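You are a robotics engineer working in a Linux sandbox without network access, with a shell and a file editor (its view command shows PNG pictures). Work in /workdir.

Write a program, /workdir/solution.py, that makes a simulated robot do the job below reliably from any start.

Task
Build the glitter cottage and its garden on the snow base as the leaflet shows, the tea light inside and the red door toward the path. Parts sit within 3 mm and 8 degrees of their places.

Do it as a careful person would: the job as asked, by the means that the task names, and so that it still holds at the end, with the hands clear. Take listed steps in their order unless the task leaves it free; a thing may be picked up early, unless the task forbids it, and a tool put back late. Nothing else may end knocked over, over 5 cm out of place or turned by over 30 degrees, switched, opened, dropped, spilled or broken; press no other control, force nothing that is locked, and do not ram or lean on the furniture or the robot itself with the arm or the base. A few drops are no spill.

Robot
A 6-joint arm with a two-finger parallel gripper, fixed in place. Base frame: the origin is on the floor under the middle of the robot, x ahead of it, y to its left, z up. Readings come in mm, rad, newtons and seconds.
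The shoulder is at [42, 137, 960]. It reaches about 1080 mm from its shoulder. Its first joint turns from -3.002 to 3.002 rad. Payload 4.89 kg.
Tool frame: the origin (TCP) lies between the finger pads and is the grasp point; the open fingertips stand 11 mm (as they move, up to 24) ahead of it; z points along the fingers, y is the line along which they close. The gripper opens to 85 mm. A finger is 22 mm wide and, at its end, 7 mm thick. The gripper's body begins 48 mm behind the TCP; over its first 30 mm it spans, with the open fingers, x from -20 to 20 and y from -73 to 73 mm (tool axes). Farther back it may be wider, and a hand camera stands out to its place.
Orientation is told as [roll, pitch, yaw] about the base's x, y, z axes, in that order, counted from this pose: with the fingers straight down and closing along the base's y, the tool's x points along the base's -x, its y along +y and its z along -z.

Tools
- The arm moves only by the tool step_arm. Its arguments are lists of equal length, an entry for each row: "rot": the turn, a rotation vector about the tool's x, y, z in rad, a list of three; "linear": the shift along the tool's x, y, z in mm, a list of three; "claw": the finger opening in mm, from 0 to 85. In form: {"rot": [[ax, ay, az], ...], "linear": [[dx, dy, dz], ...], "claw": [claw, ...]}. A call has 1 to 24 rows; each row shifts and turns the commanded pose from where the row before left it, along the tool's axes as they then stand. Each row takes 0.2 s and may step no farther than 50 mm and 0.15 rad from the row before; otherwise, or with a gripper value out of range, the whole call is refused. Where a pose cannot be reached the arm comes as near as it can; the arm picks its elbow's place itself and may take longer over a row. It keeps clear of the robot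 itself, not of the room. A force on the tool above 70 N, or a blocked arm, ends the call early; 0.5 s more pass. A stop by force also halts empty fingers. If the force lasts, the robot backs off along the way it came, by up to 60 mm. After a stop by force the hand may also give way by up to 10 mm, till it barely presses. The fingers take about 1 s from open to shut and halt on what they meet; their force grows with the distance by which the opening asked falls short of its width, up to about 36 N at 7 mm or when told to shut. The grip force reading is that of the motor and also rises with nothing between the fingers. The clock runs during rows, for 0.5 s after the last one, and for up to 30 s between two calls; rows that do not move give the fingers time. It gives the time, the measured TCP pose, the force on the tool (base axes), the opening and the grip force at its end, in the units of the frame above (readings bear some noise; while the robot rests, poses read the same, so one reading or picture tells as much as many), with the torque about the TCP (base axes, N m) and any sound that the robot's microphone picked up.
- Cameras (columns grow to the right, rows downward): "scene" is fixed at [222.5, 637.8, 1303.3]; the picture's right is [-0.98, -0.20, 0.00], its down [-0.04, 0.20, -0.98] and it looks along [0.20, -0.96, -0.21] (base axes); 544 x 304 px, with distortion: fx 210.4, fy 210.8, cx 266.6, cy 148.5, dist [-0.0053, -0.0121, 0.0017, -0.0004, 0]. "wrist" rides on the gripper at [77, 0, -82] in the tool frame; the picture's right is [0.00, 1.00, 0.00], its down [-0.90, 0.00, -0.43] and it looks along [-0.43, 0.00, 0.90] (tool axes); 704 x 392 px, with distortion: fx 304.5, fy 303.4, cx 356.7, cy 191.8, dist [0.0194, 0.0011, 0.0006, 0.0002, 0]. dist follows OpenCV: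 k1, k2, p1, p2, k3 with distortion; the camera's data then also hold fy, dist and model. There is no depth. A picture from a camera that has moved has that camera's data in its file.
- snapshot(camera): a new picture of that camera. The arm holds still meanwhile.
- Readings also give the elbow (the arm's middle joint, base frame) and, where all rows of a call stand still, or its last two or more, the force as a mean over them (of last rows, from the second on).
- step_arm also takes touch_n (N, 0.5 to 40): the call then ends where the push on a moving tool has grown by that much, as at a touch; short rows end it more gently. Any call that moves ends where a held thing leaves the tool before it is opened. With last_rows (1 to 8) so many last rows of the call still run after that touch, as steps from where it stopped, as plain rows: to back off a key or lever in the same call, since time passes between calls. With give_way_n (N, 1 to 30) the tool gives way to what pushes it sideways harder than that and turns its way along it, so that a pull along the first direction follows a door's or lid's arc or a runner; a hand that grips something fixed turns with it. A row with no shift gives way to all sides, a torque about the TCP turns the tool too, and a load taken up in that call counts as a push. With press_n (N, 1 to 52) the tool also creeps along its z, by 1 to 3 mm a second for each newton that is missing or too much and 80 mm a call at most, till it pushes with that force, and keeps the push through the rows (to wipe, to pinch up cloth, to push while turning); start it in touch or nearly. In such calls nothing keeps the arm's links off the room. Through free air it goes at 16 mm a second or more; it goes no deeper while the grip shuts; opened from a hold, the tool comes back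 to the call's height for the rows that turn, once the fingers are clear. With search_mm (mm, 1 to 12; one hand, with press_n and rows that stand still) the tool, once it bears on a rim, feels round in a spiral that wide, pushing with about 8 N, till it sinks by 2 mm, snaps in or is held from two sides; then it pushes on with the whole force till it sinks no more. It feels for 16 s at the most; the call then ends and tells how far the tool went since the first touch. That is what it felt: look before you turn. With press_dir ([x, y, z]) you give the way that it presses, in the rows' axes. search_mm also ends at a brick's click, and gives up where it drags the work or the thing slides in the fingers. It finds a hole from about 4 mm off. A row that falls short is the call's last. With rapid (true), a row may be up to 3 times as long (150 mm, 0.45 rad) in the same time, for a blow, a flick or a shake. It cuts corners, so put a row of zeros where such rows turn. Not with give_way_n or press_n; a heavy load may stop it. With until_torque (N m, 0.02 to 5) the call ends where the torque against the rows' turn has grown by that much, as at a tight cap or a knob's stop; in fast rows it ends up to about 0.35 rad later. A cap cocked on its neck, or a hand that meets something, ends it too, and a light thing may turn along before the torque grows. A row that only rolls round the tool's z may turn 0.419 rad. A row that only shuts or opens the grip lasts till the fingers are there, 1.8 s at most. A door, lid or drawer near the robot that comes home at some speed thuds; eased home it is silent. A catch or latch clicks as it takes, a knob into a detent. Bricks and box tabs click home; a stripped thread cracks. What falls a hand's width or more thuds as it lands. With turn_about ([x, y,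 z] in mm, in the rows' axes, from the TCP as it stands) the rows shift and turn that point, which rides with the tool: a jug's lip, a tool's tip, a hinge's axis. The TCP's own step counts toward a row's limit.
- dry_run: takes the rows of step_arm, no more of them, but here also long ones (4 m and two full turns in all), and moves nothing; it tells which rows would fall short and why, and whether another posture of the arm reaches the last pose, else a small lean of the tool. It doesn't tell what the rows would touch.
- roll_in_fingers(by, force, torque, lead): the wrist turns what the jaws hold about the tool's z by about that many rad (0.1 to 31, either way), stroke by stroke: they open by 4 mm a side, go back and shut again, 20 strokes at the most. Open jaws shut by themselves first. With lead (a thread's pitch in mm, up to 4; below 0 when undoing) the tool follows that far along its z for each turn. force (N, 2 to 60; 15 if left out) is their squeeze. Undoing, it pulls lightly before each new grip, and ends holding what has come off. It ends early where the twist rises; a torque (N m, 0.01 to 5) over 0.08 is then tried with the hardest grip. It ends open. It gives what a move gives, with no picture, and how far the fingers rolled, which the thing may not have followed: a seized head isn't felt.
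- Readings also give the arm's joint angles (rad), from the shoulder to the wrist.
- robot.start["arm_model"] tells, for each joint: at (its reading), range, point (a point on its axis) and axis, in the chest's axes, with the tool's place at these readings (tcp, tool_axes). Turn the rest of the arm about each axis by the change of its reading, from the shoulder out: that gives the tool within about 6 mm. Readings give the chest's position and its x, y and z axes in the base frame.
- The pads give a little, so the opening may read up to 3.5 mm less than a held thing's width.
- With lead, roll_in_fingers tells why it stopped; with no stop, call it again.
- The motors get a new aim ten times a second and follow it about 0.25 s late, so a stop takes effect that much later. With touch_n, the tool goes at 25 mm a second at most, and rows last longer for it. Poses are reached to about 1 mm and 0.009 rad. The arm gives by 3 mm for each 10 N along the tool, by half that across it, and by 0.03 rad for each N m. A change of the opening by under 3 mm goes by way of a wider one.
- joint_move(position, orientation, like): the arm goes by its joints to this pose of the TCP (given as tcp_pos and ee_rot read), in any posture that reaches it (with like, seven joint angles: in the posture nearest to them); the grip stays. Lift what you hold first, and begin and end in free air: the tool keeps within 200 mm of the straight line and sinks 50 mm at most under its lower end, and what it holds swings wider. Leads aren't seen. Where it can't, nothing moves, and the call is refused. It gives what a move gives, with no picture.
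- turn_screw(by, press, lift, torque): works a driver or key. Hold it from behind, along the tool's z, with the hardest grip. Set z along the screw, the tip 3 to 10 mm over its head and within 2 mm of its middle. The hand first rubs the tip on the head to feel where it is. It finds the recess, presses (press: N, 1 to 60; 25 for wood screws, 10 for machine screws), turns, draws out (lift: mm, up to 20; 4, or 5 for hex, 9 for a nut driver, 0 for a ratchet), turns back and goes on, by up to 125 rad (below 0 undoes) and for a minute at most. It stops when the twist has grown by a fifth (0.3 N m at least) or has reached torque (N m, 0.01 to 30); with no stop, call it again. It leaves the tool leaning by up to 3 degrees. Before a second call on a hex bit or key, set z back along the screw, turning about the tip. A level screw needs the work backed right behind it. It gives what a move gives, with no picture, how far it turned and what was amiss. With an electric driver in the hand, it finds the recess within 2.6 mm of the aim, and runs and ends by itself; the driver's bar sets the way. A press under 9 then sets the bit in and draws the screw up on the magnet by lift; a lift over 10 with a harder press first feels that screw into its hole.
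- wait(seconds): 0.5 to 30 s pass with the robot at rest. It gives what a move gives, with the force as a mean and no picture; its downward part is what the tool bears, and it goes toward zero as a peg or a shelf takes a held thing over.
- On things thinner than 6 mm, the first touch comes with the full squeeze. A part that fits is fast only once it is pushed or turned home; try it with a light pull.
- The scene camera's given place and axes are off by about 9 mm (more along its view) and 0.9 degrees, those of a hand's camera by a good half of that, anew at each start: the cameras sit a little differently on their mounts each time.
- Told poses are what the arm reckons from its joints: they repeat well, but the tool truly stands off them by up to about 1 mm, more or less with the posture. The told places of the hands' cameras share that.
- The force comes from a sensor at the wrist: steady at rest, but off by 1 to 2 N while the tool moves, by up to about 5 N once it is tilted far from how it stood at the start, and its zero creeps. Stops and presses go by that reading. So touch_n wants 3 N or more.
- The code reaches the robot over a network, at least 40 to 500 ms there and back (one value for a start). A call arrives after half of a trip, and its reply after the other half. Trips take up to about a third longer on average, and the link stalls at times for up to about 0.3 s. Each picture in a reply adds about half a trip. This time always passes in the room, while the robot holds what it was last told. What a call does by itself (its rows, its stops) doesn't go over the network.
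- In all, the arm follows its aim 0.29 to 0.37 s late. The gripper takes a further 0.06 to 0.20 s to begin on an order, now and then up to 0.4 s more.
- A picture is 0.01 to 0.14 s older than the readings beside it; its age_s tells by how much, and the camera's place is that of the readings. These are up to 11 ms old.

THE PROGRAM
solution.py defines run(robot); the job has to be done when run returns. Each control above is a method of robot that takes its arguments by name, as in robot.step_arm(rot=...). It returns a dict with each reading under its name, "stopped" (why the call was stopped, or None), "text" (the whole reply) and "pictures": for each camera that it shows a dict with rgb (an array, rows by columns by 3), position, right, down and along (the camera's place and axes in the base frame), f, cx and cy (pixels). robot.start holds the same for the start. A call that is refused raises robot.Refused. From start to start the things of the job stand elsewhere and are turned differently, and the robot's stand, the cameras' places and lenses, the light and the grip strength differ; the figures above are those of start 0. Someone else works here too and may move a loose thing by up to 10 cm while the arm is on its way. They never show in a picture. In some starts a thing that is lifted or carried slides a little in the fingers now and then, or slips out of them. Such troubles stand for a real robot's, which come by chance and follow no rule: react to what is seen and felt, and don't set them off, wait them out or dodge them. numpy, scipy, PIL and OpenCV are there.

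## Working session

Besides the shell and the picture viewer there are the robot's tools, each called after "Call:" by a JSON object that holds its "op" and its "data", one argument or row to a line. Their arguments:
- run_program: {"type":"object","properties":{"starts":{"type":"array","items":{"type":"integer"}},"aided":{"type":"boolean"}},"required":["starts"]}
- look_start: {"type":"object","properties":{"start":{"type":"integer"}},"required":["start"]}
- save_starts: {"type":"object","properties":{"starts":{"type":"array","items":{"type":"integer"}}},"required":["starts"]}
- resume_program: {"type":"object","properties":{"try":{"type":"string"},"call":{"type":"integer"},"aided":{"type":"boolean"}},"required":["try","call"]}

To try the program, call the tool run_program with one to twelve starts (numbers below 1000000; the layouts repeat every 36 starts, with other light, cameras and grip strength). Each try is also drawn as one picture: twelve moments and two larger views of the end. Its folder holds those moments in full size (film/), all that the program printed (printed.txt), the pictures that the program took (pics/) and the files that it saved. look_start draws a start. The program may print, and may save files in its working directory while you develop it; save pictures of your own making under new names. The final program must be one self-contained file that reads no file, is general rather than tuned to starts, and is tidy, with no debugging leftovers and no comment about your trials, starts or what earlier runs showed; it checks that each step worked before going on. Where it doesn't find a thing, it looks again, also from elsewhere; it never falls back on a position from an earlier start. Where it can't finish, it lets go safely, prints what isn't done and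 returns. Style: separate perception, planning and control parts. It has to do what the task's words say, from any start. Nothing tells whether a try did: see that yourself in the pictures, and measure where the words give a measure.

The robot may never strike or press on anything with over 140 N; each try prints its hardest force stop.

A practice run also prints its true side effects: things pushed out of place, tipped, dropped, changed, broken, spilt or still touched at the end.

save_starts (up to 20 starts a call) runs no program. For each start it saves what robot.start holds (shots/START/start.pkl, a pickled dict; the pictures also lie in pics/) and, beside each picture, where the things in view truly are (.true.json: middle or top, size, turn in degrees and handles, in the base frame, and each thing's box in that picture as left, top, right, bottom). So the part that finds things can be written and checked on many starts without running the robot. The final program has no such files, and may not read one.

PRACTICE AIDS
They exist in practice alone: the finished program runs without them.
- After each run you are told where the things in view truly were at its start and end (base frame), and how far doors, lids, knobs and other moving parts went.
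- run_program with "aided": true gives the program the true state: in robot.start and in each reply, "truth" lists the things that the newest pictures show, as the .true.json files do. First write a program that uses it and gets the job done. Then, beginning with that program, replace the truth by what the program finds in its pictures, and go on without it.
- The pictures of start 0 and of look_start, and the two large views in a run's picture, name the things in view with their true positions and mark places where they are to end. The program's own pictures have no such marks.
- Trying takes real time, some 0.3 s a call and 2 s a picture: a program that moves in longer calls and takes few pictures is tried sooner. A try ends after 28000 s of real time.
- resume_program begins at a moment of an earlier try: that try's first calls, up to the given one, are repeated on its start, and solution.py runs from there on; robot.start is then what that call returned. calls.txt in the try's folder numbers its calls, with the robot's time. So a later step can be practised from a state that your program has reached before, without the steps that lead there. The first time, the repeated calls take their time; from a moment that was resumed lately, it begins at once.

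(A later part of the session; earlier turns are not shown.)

```bash
cd /workdir && cat src/40_scene.py src/37_hunt.py
```

```text
# =============================================================================
# Perception: what is where
# =============================================================================

# How far a thing may be off its known pose: along and around the axes of a pivot.
ROUND_ON_TABLE = (4, 4, 0.4, 0.002, 0.002, 0.001)
FLAT_ON_TABLE = (4, 4, 0.4, 0.002, 0.002, 0.05)
IN_GROOVE = (4, 1.2, 0.4, 0.03, 0.003, 0.015)
IN_SEAT = (0.5, 0.5, 3, 0.03, 0.03, 0.01)
ON_GABLES = (2, 2, 2, 0.03, 0.03, 0.04)
FALLEN = (4, 4, 0.1, 0.003, 0.003, 0.05)


@dataclass(eq=False)
class Part(Thing):
    """A part of the kit. It is loose, stands in the rack or the base (its holder), or is held."""
    kind: Kind = None
    holder: Thing = None
    seat: Seat = None
    nose_seen: bool = False
    failed_grips: list = field(default_factory=list)

    @property
    def standing(self):
        """Whether it is the right way up, and in a groove or slot if it needs one."""
        return lean_of(self.pose) < 0.2 and (self.holder is not None or not self.kind.flat)

    def forget(self):
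        self.pose, self.holder, self.seat, self.nose_seen = None, None, None, False

    @property
    def home(self):
        """Whether it sits all the way down in a seat."""
        if not self.seat:
            return False
        offset = apply(inverse(self.holder.pose @ self.seat.pose), self.centre) - self.solid.centre
        return norm(offset[:2]) < 2.8 and offset[2] < (4.2 if self.kind.round else 2.8)

    @property
    def faceless(self):
        """Whether it has a front that has not been seen yet."""
        return self.kind is SNOWMAN and not self.nose_seen

    @property
    def groove(self):
        """The frame of the floor of the rack's groove under it; None if it is not in the rack."""
        if self.holder is None or self.seat:
            return None
        x, y, _ = apply(inverse(self.holder.pose), self.centre)
        return self.holder.pose @ frame((x, min(GROOVES, key=lambda groove: abs(groove - y)), RACK_FLOOR))

    @property
    def rest(self):
        """The pose at which it is gripped: a plate that leans in a groove comes square between the pads."""
        groove = self.groove
        if groove is None:
            return self.pose
        local = inverse(groove) @ self.pose
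        local = frame(rotation=swing(local[:3, 1], [0, np.sign(local[1, 1]), 0])) @ local
        return groove @ shifted(local, [0, -local[1, 3], 0])

    @property
    def play(self):
        """How far it may be off its pose, and the pivot for that."""
        if self.seat:
            return IN_SEAT if self.seat.depth else ON_GABLES, self.pose
        if self.holder is not None:
            return IN_GROOVE, self.groove
        if self.standing:
            return ROUND_ON_TABLE if self.kind.round else FLAT_ON_TABLE, self.pose
        return FALLEN, frame(self.centre)


class Grasp:
    """A part in the hand, and how it sits there by the pictures taken since it last slid."""

    SLIDING = (4, 0.6, 4, 0.01, 0.15, 0.01)

    def __init__(self, part, grip, hand):
        self.part, self.grip = part, grip
        self.pivot = frame(apply(inverse(grip.pose), grip.middle))
        self.first = self.anchor = self.offset_of(inverse(hand) @ part.rest) * [1, 0, 1, 0, 1, 0]
        self.readings = []
        self.jammed = False

    def pose_at(self, offset):
        return self.pivot @ nudge(offset) @ inverse(self.grip.pose @ self.pivot)

    def offset_of(self, pose):
        return as_six(inverse(self.pivot) @ pose @ self.grip.pose @ self.pivot)

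    @property
    def offset(self):
        return np.median(self.readings, axis=0) if self.readings else self.anchor

    @property
    def pose(self):
        """The part's pose in the tool frame."""
        return self.pose_at(self.offset)

    @property
    def actual(self):
        """The grip as it is, rather than as it was meant."""
        return replace(self.grip, pose=inverse(self.pose), middle=apply(inverse(self.pose), self.pivot[:3, 3]))

    @property
    def firm(self):
        """Whether the part has slid too little to need a new grip."""
        slide = self.anchor - self.first
        return norm(slide[:3]) < 7.5 and abs(slide[4]) < 0.15

    def shift_by(self, shift):
        """Notes that the part sits elsewhere by this shift, in the tool frame."""
        self.anchor, self.readings = self.offset + np.r_[shift, 0, 0, 0], []

    def fitted(self, view, others, offset, spread, reach):
        result = fit(self.part.at(view.hand @ self.pose_at(offset)), [view], others, spread, reach, view.hand @ self.pivot)
        return result.support, self.offset_of(inverse(view.hand) @ result.pose)

    def slide_seen(self, view, others):
        """The offset to which the view shows the part to have slid, or None."""
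        if self.part.kind.flat and not self.grip.edgewise:
            pivot = self.actual.middle * [1, 0, 1]
            slide, gain = slide_of_plate(view, self.part.at(view.hand @ self.pose), pivot)
            note("  rim", slide[::2], gain)  #DBG
            return self.offset_of(self.pose @ frame(pivot) @ nudge(slide) @ frame(-pivot)) if gain > 3.5 else None
        kept = self.fitted(view, others, self.offset, np.array(self.grip.play) / 2, 1)[0]
        down = -view.hand[2, :3] * [1, 0, 1]
        starts = [self.offset + np.r_[drop * down, 0, tilt, 0] for drop in (0, 7, 14, 21) for tilt in (0, 0.25, -0.25)]
        spread = np.maximum(self.SLIDING, self.grip.play)
        support, slid = max((self.fitted(view, others, start, spread, 6) for start in starts[:1 if kept > 0.5 else None]),
                            key=lambda result: result[0])
        moved = norm(apply(self.pose_at(slid), self.part.solid.corners) - apply(self.pose, self.part.solid.corners)).max()
        note("  kept", kept, "slid", support, moved)  #DBG
        return slid if moved > 1.5 and support > max(kept + 0.12, 0.45) else None

    def measure(self, view, others, clean, lifted=True):
        """Takes in a view, which counts for the pose only if it is clean or shows a slide. Gives the support."""
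        slid = self.slide_seen(view, others) if lifted else None
        if slid is not None:
            note("  SLID", (slid - self.first) * [1, 1, 1, 1e3, 1e3, 1e3])  #DBG
            self.anchor, self.readings = slid, []
        support, offset = self.fitted(view, others, self.anchor, self.grip.play, 2)
        note("  held", offset * [1, 1, 1, 1e3, 1e3, 1e3], support)  #DBG
        if clean or not self.readings:
            self.readings.append(offset)
        return support


class Scene:
    """The table and all that is on it, as last seen."""

    def __init__(self):
        self.table = None
        self.base = Thing("snow base", base_shape())
        self.rack = Thing("rack", rack_shape())
        self.leaflet = Thing("leaflet", leaflet_shape())
        self.parts = [Part(seat.kind.name, seat.kind.solid, kind=seat.kind) for seat in LEAFLET_ORDER]
        self.doubted = set()    # the kinds of part that were missed at their places

    def things(self, *but):
        return [thing for thing in [self.base, self.rack, self.leaflet] + self.parts
                if thing.pose is not None and thing not in but]

    def riders(self, holder):
        return [part for part in self.parts if part.holder is holder]

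    def is_filled(self, seat):
        return any(part.seat is seat and part.home for part in self.parts)

    def on_base(self, part):
        return (abs(apply(inverse(self.base.pose) @ part.pose, part.solid.probes)[:, :2]) < self.base.solid.high[:2] - 4).all(1).any()

    def move(self, thing, pose):
        """Notes a thing's new pose; what stands on it goes along."""
        for part in self.riders(thing):
            part.pose = pose @ inverse(thing.pose) @ part.pose
        thing.pose = pose

    def assembly(self, thing, pose):
        """A thing and its riders as they would stand with the thing at this pose."""
        return [thing.at(pose)] + [part.at(pose @ inverse(thing.pose) @ part.pose) for part in self.riders(thing)]

    def fit_at(self, thing, pose, views, spread, reach, pivot=None):
        """Fits a thing from a guessed pose, with its riders along."""
        others = self.things(thing, *self.riders(thing)) + self.assembly(thing, pose)[1:]
        return fit(thing.at(pose), views, others, spread, reach, pivot)

    def refit(self, thing, views, reach=6.0):
        """Brings a thing's pose up to date if the views show it near there, and tells whether they do."""
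        if isinstance(thing, Part):
            (spread, pivot), least = thing.play, 0.3 if thing.seat else 0.45
        else:
            spread, pivot, least = (2, 2, 0.5, 0.002, 0.002, 0.02), None, 0.6 if thing is self.base else 0.45
        result = self.fit_at(thing, thing.pose, views, spread, reach, pivot)
        note("  refit", thing.name, off(thing.pose, result.pose), result.support, result.amount)  #DBG
        if result.support > least:
            self.move(thing, result.pose)
        return result.support > least

    def align(self, pose, views):
        """If the views show the base near this pose, notes that and shifts each by the little that it is off."""
        fits = [self.fit_at(self.base, pose, [view], (2, 2, 0.5, 0.002, 0.002, 0.004), 5) for view in views]
        note("base", [round(float(f.support), 2) for f in fits], pose[:3, 3])  #DBG
        if np.average([result.support for result in fits], weights=[result.amount + 1 for result in fits]) < 0.68:
            return False
        self.move(self.base, pose)
        for view, result in zip(views, fits):
            if result.support > 0.6:
                view.hand = pose @ inverse(result.pose) @ view.hand
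        return True

    def find_base(self, search, rise=0.5):
        base, views = self.base, search.views
        for guess in itertools.islice(search.candidates(self.assembly(base, frame(UP * BASE_HEIGHT)), turns(72), 300), 2):
            fits = [self.fit_at(base, guess @ upright(0, 0, BASE_HEIGHT, yaw), views, (10, 10, rise, 0.002, 0.002, 0.1), 10)
                    for yaw in turns(2)]
            if self.align(max(fits, key=lambda result: result.support).pose, views):
                return True
        return False

    def base_in(self, view):
        """Where one view shows the bare base, even if the camera's told place is well off."""
        guesses = Search([view], self.table).candidates([self.base.at(frame(UP * BASE_HEIGHT))], [yaw_of(self.base.pose)], 300)
        poses = [self.base.pose] + [raised(guess, BASE_HEIGHT) for guess in itertools.islice(guesses, 1)]
        fits = [fit(self.base.at(pose), [view], [], (10, 10, 10, 0.02, 0.02, 0.05), 14) for pose in poses]
        return max(fits, key=lambda result: result.support).pose

    def find_leaflet(self, search):
        yaws = self.table.yaw + np.linspace(-0.6, 0.6, 25)
        for guess in itertools.islice(search.candidates([self.leaflet.at(np.eye(4))], yaws), 1):
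            self.leaflet.pose = self.fit_at(self.leaflet, guess, search.views, (8, 8, 1, 0.002, 0.004, 0.05), 12).pose
            note("leaflet", self.leaflet.pose[:3, 3], agreement(self.leaflet, search.views, self.things()))  #DBG
            return agreement(self.leaflet, search.views, self.things())[0] > 0.2
        return False

    def find_rack(self, search):
        """The rack's rails look alike, so of its likely places the one counts that also explains its plates."""
        rack, views = self.rack, search.views
        yaws = turns(36, np.pi) + self.table.yaw - np.pi
        guess = next(search.candidates([rack.at(np.eye(4))], yaws), None)
        if guess is None:
            return False
        plates = [part for part in self.parts if part.kind.flat and part.pose is None]
        starts = [guess @ frame((0, slip, 0)) for slip in range(-24, 25, 8)] + [rack.pose] * (rack.pose is not None)
        fits = [fit(rack.at(start), views[:3], self.things(rack), FLAT_ON_TABLE, 6) for start in starts]
        tried, best = [], (0.5, rack.pose, None)
        for result in sorted(fits, key=lambda result: -result.support):
            if len(tried) < 3 and all(gap_between(result.pose, pose)[0] > 3 for pose in tried):
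                tried.append(result.pose)
                rack.pose = result.pose
                merit = self.find_plates(views)
                result = fit(rack, views[:3], self.things(), FLAT_ON_TABLE, 2)
                note("rack", result.pose[:2, 3], result.support, merit)  #DBG
                if result.support + merit > best[0]:
                    best = result.support + merit, result.pose, [part.pose for part in plates]
                for part in plates:
                    part.pose = part.holder = None
        rack.pose = best[1]
        for part, pose in zip(plates, best[2] or ()):
            part.pose, part.holder = pose, None if pose is None else rack
        return best[2] is not None

    def find_plates(self, views):
        """Tells which plate stands in which groove of the rack; gives the sum of their supports."""
        total = 0.0
        for groove in GROOVES:
            place = self.rack.pose @ frame((0, groove, RACK_FLOOR))
            missing = {part.kind: part for part in self.parts if part.kind.flat and part.pose is None}
            guesses = [(part, place @ upright(0, 0, 0, yaw))
                       for part in missing.values() for yaw in turns(2 // part.kind.alike)]
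            merits = [np.prod(agreement(part.at(pose), views, self.things()))
                      + 4 * np.prod(agreement(part.at(pose), views, self.things(), ["red", "pane"]))
                      for part, pose in guesses]
            if guesses and max(merits) > 0:
                part, pose = guesses[np.argmax(merits)]
                result = self.fit_at(part, pose, views, IN_GROOVE, 5)
                if result.support > 0.45:
                    part.pose, part.holder = result.pose, self.rack
                    total += result.support
        return total

    def find_loose(self, part, search):
        best, floor = None, 0.75
        for guess in itertools.islice(search.candidates([part.at(np.eye(4))], [0] if part.kind.round else turns(24, np.pi)), 4):
            result = self.fit_at(part, guess, search.views, ROUND_ON_TABLE if part.kind.round else FLAT_ON_TABLE, 5)
            match, area = agreement(part.at(result.pose), search.views, self.things())
            merit = result.support + min(match, 0.3)
            note("  loose", part.name, result.pose[:2, 3], result.support, match, area)  #DBG
            if merit > floor and match > 0.05 and area > 100:
                best, floor = result.pose, merit
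            if floor > 1.05:
                break
        part.pose = best

    def verify(self, part, views, close=False):
        """Forgets a part unless the views show it where it was, or show too little to tell. Close views also measure it."""
        result = fit(part, views, self.things(), part.play[0], 2.5, part.play[1])
< truncated lines 301-302 >
...s", part.name, result.support, result.amount, match, off(part.pose, result.pose))  #DBG
        if result.amount > 40 and (result.support < 0.4 or match < 0.12 or shift > 6):
            part.forget()
        elif close and result.amount > 100:
            part.pose = result.pose

    def find_all(self, views, held=None):
        """Finds the large things and the standing parts afresh. Tells whether the large things were all there."""
        for part in self.parts:
            if part is not held and part.pose is not None and not part.seat and (part.standing or part.kind in self.doubted):
                part.forget()
        if not self.find_base(Search(views, self.table)):
            return False
        for part in self.parts[::-1]:
            if part is not held and part.pose is not None:
                self.verify(part, views)
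        search = Search(views, self.table)
        search.explain(self.things(self.rack, self.leaflet, held))
        for thing, find in ((self.leaflet, self.find_leaflet), (self.rack, self.find_rack)):
            if not find(search):
                return False
            search.explain([thing] + self.riders(thing))
        for kind in (ROOF, TEA_LIGHT, SNOWMAN, CREAM_TREE, GREEN_TREE, LANTERN):
            for part in self.parts:
                if part.kind is kind and part.pose is None:
                    self.find_loose(part, search)
                    search.explain([part] if part.pose is not None else [])
        self.table.learn_walls(self.rack, [thing for thing in self.things(self.leaflet, held) if lean_of(thing.pose) < 0.2])
        return True

    def free_seats(self, kind):
        return [seat for seat in LEAFLET_ORDER if seat.kind is kind and all(part.seat is not seat for part in self.parts)]

    def find_fallen(self, part, seed, views):
        """Looks for a part, any way up, in close views of a point. Tells whether it is there."""
        seats = [self.base.pose @ seat.pose for seat in self.free_seats(part.kind)]
        pose, rating = self.hunt(part, views).best(seed, [pose for pose in seats if norm((pose[:3, 3] - seed)[:2]) < 50])
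        note("  fallen", part.name, part.at(pose).centre, np.degrees(lean_of(pose)), rating)  #DBG
        if rating > 0.6:
            part.pose = pose
            self.find_support(part)
        return rating > 0.6

    def find_support(self, part):
        """Works out whether a part has come to rest in a seat, in a groove or on the level, and poses it so."""
        kind, centre = part.kind, part.centre
        for seat, yaw in itertools.product(self.free_seats(kind), turns(kind.alike)):
            seated = part.at(spun(self.base.pose @ seat.pose, yaw))
            if norm((seated.centre - centre)[:2]) < 5 and gap_between(seated.pose, part.pose)[1] < 0.15 and not part.faceless:
                part.holder, part.seat = self.base, seat
                return
        rotation, local = part.pose[:3, :3], apply(inverse(self.rack.pose), part.corners)
        foot = local[local[:, 2].argmin()]
        if (kind.flat and abs(rotation[:, 1] @ self.rack.pose[:3, 1]) > 0.99 and foot[2] < RACK_FLOOR + 4
                and abs(foot[0]) < 75 and min(abs(foot[1] - groove) for groove in GROOVES) < 4):
            part.holder = self.rack
            return
        axis = rotation[:, 1 if kind.flat else 2]
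        if abs(axis[2]) > np.cos(0.05 if kind.flat else 0.12):
            rotation = swing(axis * np.sign(axis[2]), UP) @ rotation
        elif kind.round:
            rotation = rotation @ turn(UP * wrap(np.arctan2(rotation[2, 1], rotation[2, 0]), 2 * np.pi / kind.sides))
        part.pose = frame(centre - rotation @ kind.solid.centre, rotation)
        probes = apply(part.pose, kind.solid.probes)
        clearance = (probes[:, 2] - self.floor(probes)).min()
        if abs(clearance) < 3:
            part.pose = raised(part.pose, -clearance)

    def floor(self, points):
        """The height of the table, the base or the rack's floor under points."""
        heights = np.full(points.shape[:-1], self.table.height)
        for thing, top in ((self.base, 0), (self.rack, RACK_FLOOR)):
            inside = (abs(apply(inverse(thing.pose), points)[..., :2]) < thing.solid.high[:2] - 2).all(-1)
            heights[inside] = thing.pose[2, 3] + top
        return heights

    def hunt(self, part, views):
        return Hunt(part, views, self.things(part), self.table, self.floor)

    def changed(self, view):
        """Whether, near the hand, the view shows something on the bare table, or bare table in a thing's stead."""
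        prospect = Prospect(view, self.things(), self.table)
        points, bare = prospect.points, prospect.colours == "table"
        covered = ~bare & (prospect.colours != "shade")
        green = likeness(prospect.coarse(view.tones), "table")
        odd = np.where(bare, (ndimage.distance_transform_edt(bare) * prospect.cell > 10) & (green < 0.1),
                       (ndimage.distance_transform_edt(covered) * prospect.cell > 7) & (green > 0.6))
        odd &= (norm((points - view.hand[:3, 3])[..., :2]) < 140) & (self.table.margin(points) > 25) & ~prospect.unknown
        odd = ndimage.binary_opening(odd & (prospect.coarse(view.fingers(12)) == 0), np.ones((2, 2)))
        note("  odd", (prospect.cell[odd] ** 2).sum())  #DBG
        return (prospect.cell[odd] ** 2).sum() > 150

    def find_nose(self, snowman, views):
        """Turns the snowman's pose to where the pictures show its nose; tells how sure that is."""
        yaws = turns(120)
        nose = np.array([(0, -reach, 37) for reach in (11.5, 12.5, 13.5, 14.5)])
        points = np.vstack([apply(snowman.pose @ upright(0, 0, 0, yaw), nose) for yaw in yaws])
        score = np.zeros(len(points))
        for view in views:
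            pixels, clear = in_sight(view, points)
            distance = norm(points - view.eye)
            depth, _, colour = cast(self.things(), view.eye, unit(points - view.eye))
            clear &= (depth > distance) | (colour == "carrot")
            tones = view.read(view.tones, pixels[None])[0]
            score += clear * (likeness(tones, "carrot") - 0.1) * (view.focal[0] / distance) ** 2
        score = ndimage.gaussian_filter1d(score.reshape(len(yaws), -1).mean(1), 1.5, mode="wrap")
        snowman.pose = snowman.pose @ upright(0, 0, 0, yaws[score.argmax()])
        note("nose", np.degrees(yaw_of(snowman.pose)), score.max())  #DBG
        return score.max()


class Prospect:
    """What a view should show of known things, on a coarse grid of its pixels."""

    STEP = 4

    def __init__(self, view, things, table):
        rows, columns = np.indices(view.light.shape[:2])[:, ::self.STEP, ::self.STEP] + (self.STEP - 1) / 2
        rays = view.rays(np.c_[columns.ravel(), rows.ravel()])
        depth, _, colours = cast(things, view.eye, rays)
        depth = np.minimum(depth, (table.height - view.eye[2]) / np.minimum(rays[:, 2], -1e-3))
        self.view, self.depth, self.colours = view, depth.reshape(rows.shape), colours.reshape(rows.shape)
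        self.points = view.eye + rays.reshape(*rows.shape, 3) * self.depth[..., None]
        self.cell = self.STEP * self.depth / view.focal[0]
        self.unknown = (ndimage.binary_dilation(self.colours == "paper", iterations=4)
                        | (self.colours == "table") & (table.margin(self.points) < 10))

    def coarse(self, image):
        return cv2.resize(np.float32(image), self.depth.shape[::-1], interpolation=cv2.INTER_AREA)

    def fine(self, grid):
        return cv2.resize(np.float32(grid), self.view.size, interpolation=cv2.INTER_NEAREST)

    def novelty(self, colours):
        """For each of these colours: how much better each pixel goes with it than with what is expected there."""
        tones, expected = self.view.tones, np.maximum(self.fine(self.unknown), 0.3)
        for name in set(self.colours.ravel()):
            near = self.fine(ndimage.binary_dilation(self.colours == name))
            expected = np.maximum(expected, near * likeness(tones, name))
        return np.stack([(likeness(tones, name) - expected) * ~self.view.fingers() for name in colours])


class Hunt:
    """Finds a part that may lie any way up, by what the views show and the known things do not explain."""

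    def __init__(self, part, views, others, table, floor):
        self.part, self.views, self.others, self.table, self.floor = part, views, others, table, floor
        points, normals, colours = part.solid.skin
        names, numbers, counts = np.unique(colours, return_inverse=True, return_counts=True)
        shares = np.cumsum((colours != "shade") / counts[numbers] ** 0.4)
        pick = np.searchsorted(shares, (np.arange(240) + 0.5) / 240 * shares[-1])
        self.points, self.normals, self.numbers = points[pick] - part.solid.centre, normals[pick], numbers[pick]
        self.prospects = [Prospect(view, others, table) for view in views]
        self.maps = [prospect.novelty(names) for prospect in self.prospects]
        self.random = np.random.default_rng(0)

    def seeds(self):
        """Yields points around which the views agree on something new in the part's colours, the likeliest first."""
        axes = [np.arange(-half, half, 4) for half in self.table.half] + [np.arange(4, 130, 8)]
        grid = apply(self.table.pose, np.stack(np.meshgrid(*axes, indexing="ij"), -1))
        shares, votes = np.bincount(self.numbers, minlength=len(self.maps[0])) ** 0.3, np.zeros(grid.shape[:3])
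        for view, prospect, maps in zip(self.views, self.prospects, self.maps):
            pixels = view.project(grid).reshape(len(grid), -1, 2)
            new = np.float32(np.max(np.maximum(maps, 0) * shares[:, None, None], axis=0))
            free = view.read(prospect.fine(prospect.depth), pixels) > norm(grid - view.eye).reshape(len(grid), -1) - 6
            votes += (view.read(new, pixels) * free * view.within(pixels)).reshape(votes.shape)
        votes = ndimage.gaussian_filter(votes ** 2, (2, 2, 0.5)) / (1 + axes[2] / 100)
        while votes.max() > 0.02:
            seed = grid[np.unravel_index(votes.argmax(), votes.shape)]
            yield seed
            votes[norm((grid - seed)[..., :2]) < 55] = 0

    def clearance(self, rotations, middles):
        """How far the part is above the table, the base or the rack, for each rotation and place of its middle."""
        points = self.points @ rotations.transpose(0, 2, 1) + middles[:, None]
        return (points[..., 2] - self.floor(points)).min(1)

    def merit(self, rotations, middles, stride=1):
        """How much that is new the part explains, for each rotation and place of its middle."""
        points = self.points[::stride] @ rotations.transpose(0, 2, 1) + middles[:, None]
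        normals = self.normals[::stride] @ rotations.transpose(0, 2, 1)
        total = 0.0
        for view, prospect, maps in zip(self.views, self.prospects, self.maps):
            rays, pixels = points - view.eye, view.project(points)
            columns, rows = np.moveaxis(np.clip(pixels.round().astype(int), 0, view.size - 1), -1, 0)
            distance = norm(rays)
            seen = view.within(pixels) & (distance < prospect.depth[rows // prospect.STEP, columns // prospect.STEP] + 6)
            facing = np.maximum(-(normals * rays).sum(-1) / distance, 0)
            total += 4 * (seen * facing * maps[self.numbers[::stride], rows, columns]).mean(1) / len(self.views)
        clearance = self.clearance(rotations, middles)
        return total - 0.02 * np.maximum(-clearance - 1, 0) - 0.003 * np.maximum(clearance - 2, 0)

    def guesses(self, seed, count=6000):
        """Rotations and middles near a seed: half of them lie on a face of the part's hull, the rest anyhow."""
        random, solid = self.random, self.part.solid
        faces = Piece(solid.corners, "shade", False).planes[:, :3]
        lying = np.array([swing(unit(face + 1e-4), -UP) for face in faces[random.integers(len(faces), size=200)]])
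        lying[:60 * self.part.kind.flat] = turn(np.outer(np.arange(60) % 2 - 0.5, [np.pi, 0, 0]))[:60 * self.part.kind.flat]
        lying = turn(np.outer(random.uniform(0, 2 * np.pi, count // 2), UP)) @ lying[np.arange(count // 2) % len(lying)]
        rotations = np.vstack([lying, Rotation.from_quat(random.normal(size=(count // 2, 4))).as_matrix()])
        middles = seed + random.normal(size=(count, 3)) * [1, 1, 0.3] * (4 + solid.radius / 5)
        dropped = random.random(count) < 0.75
        middles[:, 2] -= dropped * self.clearance(rotations, middles)
        return rotations, middles

    def poses(self, seed):
        """Likely poses near a seed: the best of many guesses, each improved by ever smaller random steps."""
        rotations, middles = self.guesses(seed)
        merits = self.merit(rotations, middles, 4)
        for index, step in enumerate(8 * 0.85 ** np.arange(16)):
            best = np.argsort(-merits)[:max(6, round(64 * 0.8 ** index))]
            steps = self.random.normal(size=(len(best), 40, 6)) * (self.random.random((len(best), 40, 6)) < 0.5) * step
            steps[:, 0] = 0
            rotations = turn(steps[..., 3:].reshape(-1, 3) * 1.5 / self.part.solid.radius) @ rotations[best].repeat(40, 0)
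            middles = steps[..., :3].reshape(-1, 3) + middles[best].repeat(40, 0)
            merits = self.merit(rotations, middles, 2 if index < 6 else 1)
            winners = merits.reshape(-1, 40).argmax(1) + 40 * np.arange(len(best))
            rotations, middles, merits = rotations[winners], middles[winners], merits[winners]
        return [frame(middles[i] - rotations[i] @ self.part.solid.centre, rotations[i]) for i in np.argsort(-merits)]

    def rated(self, pose):
        """A pose fitted to the pictures' edges, and how well it then goes with edges and colours."""
        middle = frame(apply(pose, self.part.solid.centre))
        result = fit(self.part.at(pose), self.views, self.others, (4, 4, 3, 0.1, 0.1, 0.1), 4, middle)
        merit = self.merit(result.pose[None, :3, :3], apply(result.pose, self.part.solid.centre)[None])[0]
        note("   hunted", apply(result.pose, self.part.solid.centre), np.degrees(lean_of(result.pose)), result.support, result.amount, merit)  #DBG
        return result.pose, result.support + min(merit, 8 * merit)

    def best(self, seed, likely=()):
        """The best pose near a seed and its rating. The likeliest is also tried turned over, as it looks much alike."""
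        poses, centre = self.poses(seed), frame(self.part.solid.centre)
        poses = [pose for index, pose in enumerate(poses) if all(gap_between(pose, other)[0] > 4 for other in poses[:index])]
        best = max((self.rated(pose) for pose in poses[:3] + list(likely)), key=lambda rated: rated[1])
        flips = [best[0] @ centre @ frame(rotation=turn(axis * np.pi)) @ inverse(centre) for axis in np.eye(3)]
        return max([best] + [self.rated(pose) for pose in flips[:3 * self.part.kind.flat]], key=lambda rated: rated[1])
```

```bash
cd /workdir && cat src/70_arm.py src/75_cell.py
```

```text
# =============================================================================
# Control
# =============================================================================

class Arm:
    """Moves the arm through lists of poses, and takes pictures."""

    def __init__(self, robot):
        self.robot = robot
        self.reply = robot.start
        self.aim = self.pose
        self.claw = WIDE_OPEN
        picture = robot.start["pictures"]["wrist"]
        self.mount = inverse(self.pose) @ told_camera(picture)
        self.view = View(picture, self.pose, self.mount, self.opening)

    @property
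    def pose(self):
        return told_pose(self.reply)

    @property
    def opening(self):
        return self.reply["opening"]

    @property
    def force(self):
        return np.array(self.reply.get("mean force", self.reply["contact_force"]))

    @property
    def holding(self):
        return self.reply["finger_force"] > 4 and self.opening > max(self.claw, 0.7) + 0.5

    @property
    def touched(self):
        """Whether the last move ended at a light touch."""
        return "as much as was asked" in (self.reply["stopped"] or "")

    def follow(self, poses, rest=1, **options):
        """Goes through the poses and rests. Tells why it was stopped, or None."""
        poses = list(poses) + [poses[-1] if len(poses) else self.aim] * rest
        for first in range(0, len(poses), 24):
            batch = poses[first:first + 24]
            rows = np.array([as_six(inverse(a) @ b) for a, b in zip([self.aim] + batch, batch)])
            try:
                self.reply = self.robot.step_arm(rot=rows[:, 3:].tolist(), linear=rows[:, :3].tolist(),
                                                 claw=[self.claw] * len(batch), **options)
            except self.robot.Refused as refusal:
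                return f"a move was refused: {refusal}"
            distance, angle = gap_between(batch[-1], self.pose)
            astray = distance > 10 or angle > 0.06
            self.aim = self.pose if self.reply["stopped"] or astray else batch[-1]
            if self.reply["stopped"] or astray:
                return self.reply["stopped"] or "the arm fell short"
        return None

    def shift(self, shift, step=20.0, **options):
        return self.follow(line_of_poses(self.aim, shifted(self.aim, shift), step), **options)

    def correct(self, goal, step=20.0, **options):
        """Goes straight to a goal, allowing for how far the arm now stands off its aim."""
        aim = frame(self.aim[:3, 3] + goal[:3, 3] - self.pose[:3, 3], goal[:3, :3] @ self.pose[:3, :3].T @ self.aim[:3, :3])
        return self.follow(line_of_poses(self.aim, aim, step), **options)

    def settle(self, point, goal, tolerance):
        """Brings a point of the tool over a goal, more finely than the arm's smallest step.

        A correction of less than a millimetre is ignored by the arm, but after a small detour along
        one axis it lands anew on that axis. tolerance is a matrix that maps errors (x, y) to a size of 1.
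        Gives the number of moves that it took.
        """
        bias = np.zeros((2, 2))
        for attempt in range(24):
            error = (apply(self.pose, point) - goal)[:2]
            if norm(tolerance @ error) < 1 + attempt / 20:
                break
            radial = unit(self.pose[:2, 3])
            axes = np.array([radial, [-radial[1], radial[0]]])
            parts = axes @ error
            axis = np.argmax(norm(axes @ tolerance.T) * abs(parts))
            bias[axis] += 1
            way = np.r_[axes[axis], 0]
            end = shifted(self.aim, -way * parts[axis] / (1 if abs(parts[axis]) > 0.8 else 1 + bias[axis, 0] / 2))
            detour = shifted(end, way * (3 + 0.37 * (attempt % 5)))
            if self.follow([detour, detour, end], rest=1):
                break
        note("   settled", attempt, error)  #DBG
        return attempt

    def grip(self, claw):
        self.claw = float(np.clip(claw, 0, WIDE_OPEN))
        self.follow([], rest=3)

    def picture(self):
        picture = self.robot.snapshot(camera="wrist")["pictures"]["wrist"]
        self.view = View(picture, self.pose, self.mount, self.opening, self.view)
        return self.view


class Cell:
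    """The arm, the scene and the grasp: moves and looks that keep the three in step."""

    def __init__(self, robot):
        self.start = robot.start
        self.arm = Arm(robot)
        self.scene = Scene()
        self.motion = Motion(Kinematics(robot.start), self.scene)
        self.grasp = None
        self.surveys = 0

    @property
    def held(self):
        return self.grasp.part if self.grasp else None

    @property
    def load(self):
        return (self.held, self.grasp.pose) if self.grasp else None

    def expect(self, stop=None, touch_is_fine=False):
        """Raises Trouble if a move was stopped or the held part has left the hand."""
        part = self.held
        if part and ("left the tool" in (stop or "") or not self.arm.holding):
            self.grasp = None
            part.forget()
            raise Surprise(f"the {part.name} slipped out of the fingers")
        if part:
            part.pose = self.arm.pose @ self.grasp.pose
        if stop and not (touch_is_fine and self.arm.touched):
            raise Surprise(stop)

    def go(self, poses, **options):
        self.arm.aim = self.arm.pose
        self.expect(self.arm.follow(poses, **options))

    def travel(self, goal):
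        """Goes to a pose by a clear way; a hand that is hemmed in first backs out upward, by feel."""
        arm, motion = self.arm, self.motion
        opening = max(arm.claw, arm.opening)
        route = motion.route(arm.pose, goal, opening, self.load)
        if not route and arm.pose[2, 3] < self.scene.table.height + 200:
            arm.aim = arm.pose
            self.expect(arm.shift(way_up(arm.pose) * 50, 5, touch_n=8))
            route = motion.route(arm.pose, goal, opening, self.load)
        if not route:
            raise Trouble("no clear way for the arm")
        self.go(route)

    def confirm(self, thing, views, reach=6.0):
        if not self.scene.refit(thing, views, reach):
            if isinstance(thing, Part):
                self.scene.doubted.add(thing.kind)
                thing.seat = thing.holder = None
            raise Surprise(f"the {thing.name} is not where it was")

    def look(self):
        self.expect()
        return self.arm.picture()

    def find_table(self):
        """Rises, and looks from higher up till the table, the base and the leaflet are found."""
        arm, scene, kinematics = self.arm, self.scene, self.motion.kinematics
        ground = green_ground([arm.view, View(self.start["pictures"]["scene"])], USUAL_TABLE_HEIGHT)
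        bearing = np.arctan2(*np.median(ground, axis=0)[::-1]) if len(ground) else 0.0
        wrist = np.r_[arm.pose[:2, 3], kinematics.origin[2] + 520]
        views = []
        for yaw in (bearing, bearing + 0.7, bearing - 0.7):
            rotation = hand_rotation(yaw, 0.25)
            self.go(kinematics.sweep(arm.pose, frame(wrist + kinematics.tool_length * rotation[:, 2], rotation)))
            views.append(self.look())
            if len(green_ground(views, USUAL_TABLE_HEIGHT)) > 6000:
                break
        else:
            raise Trouble("the table is not in sight")
        for side in (0.15, -0.15, 0.4, -0.4):
            scene.table = table = Table.around(green_ground(views, USUAL_TABLE_HEIGHT), USUAL_TABLE_HEIGHT)
            pose = self.motion.overlook(table.point(-1.15, side, 560), table.point(0.15, side), arm.mount)
            self.go(kinematics.sweep(arm.pose, pose))
            views.append(self.look())
            for rise in (0, -30, 30, -60, 60) if side != 0.15 else ():
                height = USUAL_TABLE_HEIGHT + rise
                scene.table = Table.around(green_ground(views, height), height)
                search = Search(views[-2:], scene.table)
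                if scene.find_base(search, 12):
                    search.explain([scene.base])
                    if scene.find_leaflet(search):
                        return views
        raise Trouble("the snow base and the leaflet are not in sight")

    def calibrate(self, far_views):
        """Looks at the base from several sides to learn how the camera sits on the hand."""
        scene = self.scene
        poses = self.motion.viewpoints(scene.base.pose[:3, 3], (210, 270), (0.15, 0.5, 0.8), self.arm.mount, headroom=125)
        if len(poses) < 5:
            raise Trouble("no room to look at the snow base")
        distances = norm((poses @ self.arm.mount)[:, :3, 3] - scene.base.pose[:3, 3])
        chosen, novelty = [], np.full(len(poses), 1.0)
        for _ in range(5):
            chosen.append(poses[np.argmax(novelty / distances ** 2)])
            novelty = np.minimum(novelty if len(chosen) > 1 else np.inf, norm(norm(poses[:, :3, :3] - chosen[-1][:3, :3])))
        views = []
        for index in np.argsort(self.motion.kinematics.solve(chosen)[0][:, 5]):
            self.travel(chosen[index])
            views.append(self.look())
        told_mount = self.arm.mount.copy()
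        support = calibrate(scene.base, views, [scene.base_in(view) for view in views])
        note("calibrated", support, self.arm.mount[:3, 3], scene.base.pose[:3, 3])  #DBG
        if support < 0.8:
            self.arm.mount[:] = told_mount
            raise Trouble("the pictures of the snow base do not agree")
        height = scene.base.pose[2, 3] - BASE_HEIGHT
        scene.table = Table.around(green_ground(far_views, height), height)

    def look_around(self, target, count, distances, tilts, headroom):
        """Yields so many views of a point, each from as new a side as the arm reaches."""
        poses = self.motion.viewpoints(target, distances, tilts, self.arm.mount, headroom=headroom)
        if not len(poses):
            poses = self.motion.viewpoints(target, (260, 320, 380), (0.3, 0.6, 0.9), self.arm.mount, headroom=headroom)
        cameras = poses.reshape(-1, 4, 4) @ self.arm.mount
        merits = np.array([-norm(camera[:3, 3] - target) / 400 - 0.2 * abs(camera[2, 0])
                           - 0.4 * (cast(self.scene.things(), camera[:3, 3], camera[None, :3, 2])[0][0]
                                    < norm(camera[:3, 3] - target) - 25) for camera in cameras])
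        novelty = np.ones(len(poses))
        for _ in range(min(count, len(poses))):
            best = np.argmax(novelty + merits)
            novelty = np.minimum(novelty, norm(cameras[:, :3, 2] - cameras[best, :3, 2]) / 1.5)
            self.travel(poses[best])
            yield self.look()

    def survey(self):
        """Looks over the whole table, each time from somewhere else, and finds everything on it."""
        scene, table, views = self.scene, self.scene.table, []
        drift = (0.0, 0.3, -0.25)[self.surveys % 3]
        self.surveys += 1
        for eye, target in (((-1.1, 0.55, 420), (-0.1, 0.5)), ((-0.6, 0.05, 440), (0.05, 0.0)),
                            ((-1.0, -0.35, 400), (-0.1, -0.5)), ((-0.4, -0.45, 380), (0.25, -0.6))):
            depth = max(eye[0] + drift, -0.7 if self.grasp else -2)
            eye = table.point(depth, eye[1] * (1 - abs(drift)), eye[2] + 100 * abs(drift))
            self.travel(self.motion.overlook(eye, table.point(*target), self.arm.mount))
            views.append(self.look())
            if self.grasp:
                views[-1].load = [apply(self.grasp.pose, piece.corners) for piece in self.held.solid.pieces]
            else:
                self.arm.claw = WIDE_OPEN
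        if not scene.find_all(views, self.held):
            raise Trouble("the base, the rack or the leaflet is not in sight")
        for part in scene.parts if not self.grasp else ():
            if part.pose is None or part.kind in scene.doubted and not part.holder:
                self.find_fallen(part, views)
        scene.doubted.clear()

    def find_fallen(self, part, far_views):
        """Looks closely at the likeliest places for a part that does not stand as it should."""
        seeds = [] if part.pose is None else [part.centre]
        part.forget()
        for seed in itertools.islice(itertools.chain(seeds, self.scene.hunt(part, far_views).seeds()), 3):
            note("  seed", part.name, seed)  #DBG
            views = list(self.look_around(seed, 3, (190, 240), (0.15, 0.45, 0.75), 110))
            if views and self.scene.find_fallen(part, seed, views):
                return

    def find_nose(self, snowman):
        """Looks at the snowman from one side after another till its nose shows."""
        views = []
        for view in self.look_around(snowman.centre, 4, (150, 200), (0.6, 0.85), 80):
            views.append(view)
            self.confirm(snowman, views)
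            snowman.nose_seen = self.scene.find_nose(snowman, views) > 0.8
            if snowman.nose_seen:
                return

    def inspect(self):
        """Looks at the build from three sides. Tells whether every part that shows is in its seat."""
        scene = self.scene
        views = list(self.look_around(scene.base.pose[:3, 3] + UP * 30, 3, (260, 310), (0.6, 0.9), 150))
        self.confirm(scene.base, views)
        scene.align(scene.base.pose, views)
        for part in scene.parts[::-1]:
            scene.verify(part, views, close=True)
        return all(part.home for part in scene.parts)

    def stand_clear(self):
        table = self.scene.table
        self.travel(self.motion.overlook(table.point(-1.0, 0, 420), table.point(0, 0), self.arm.mount))
```

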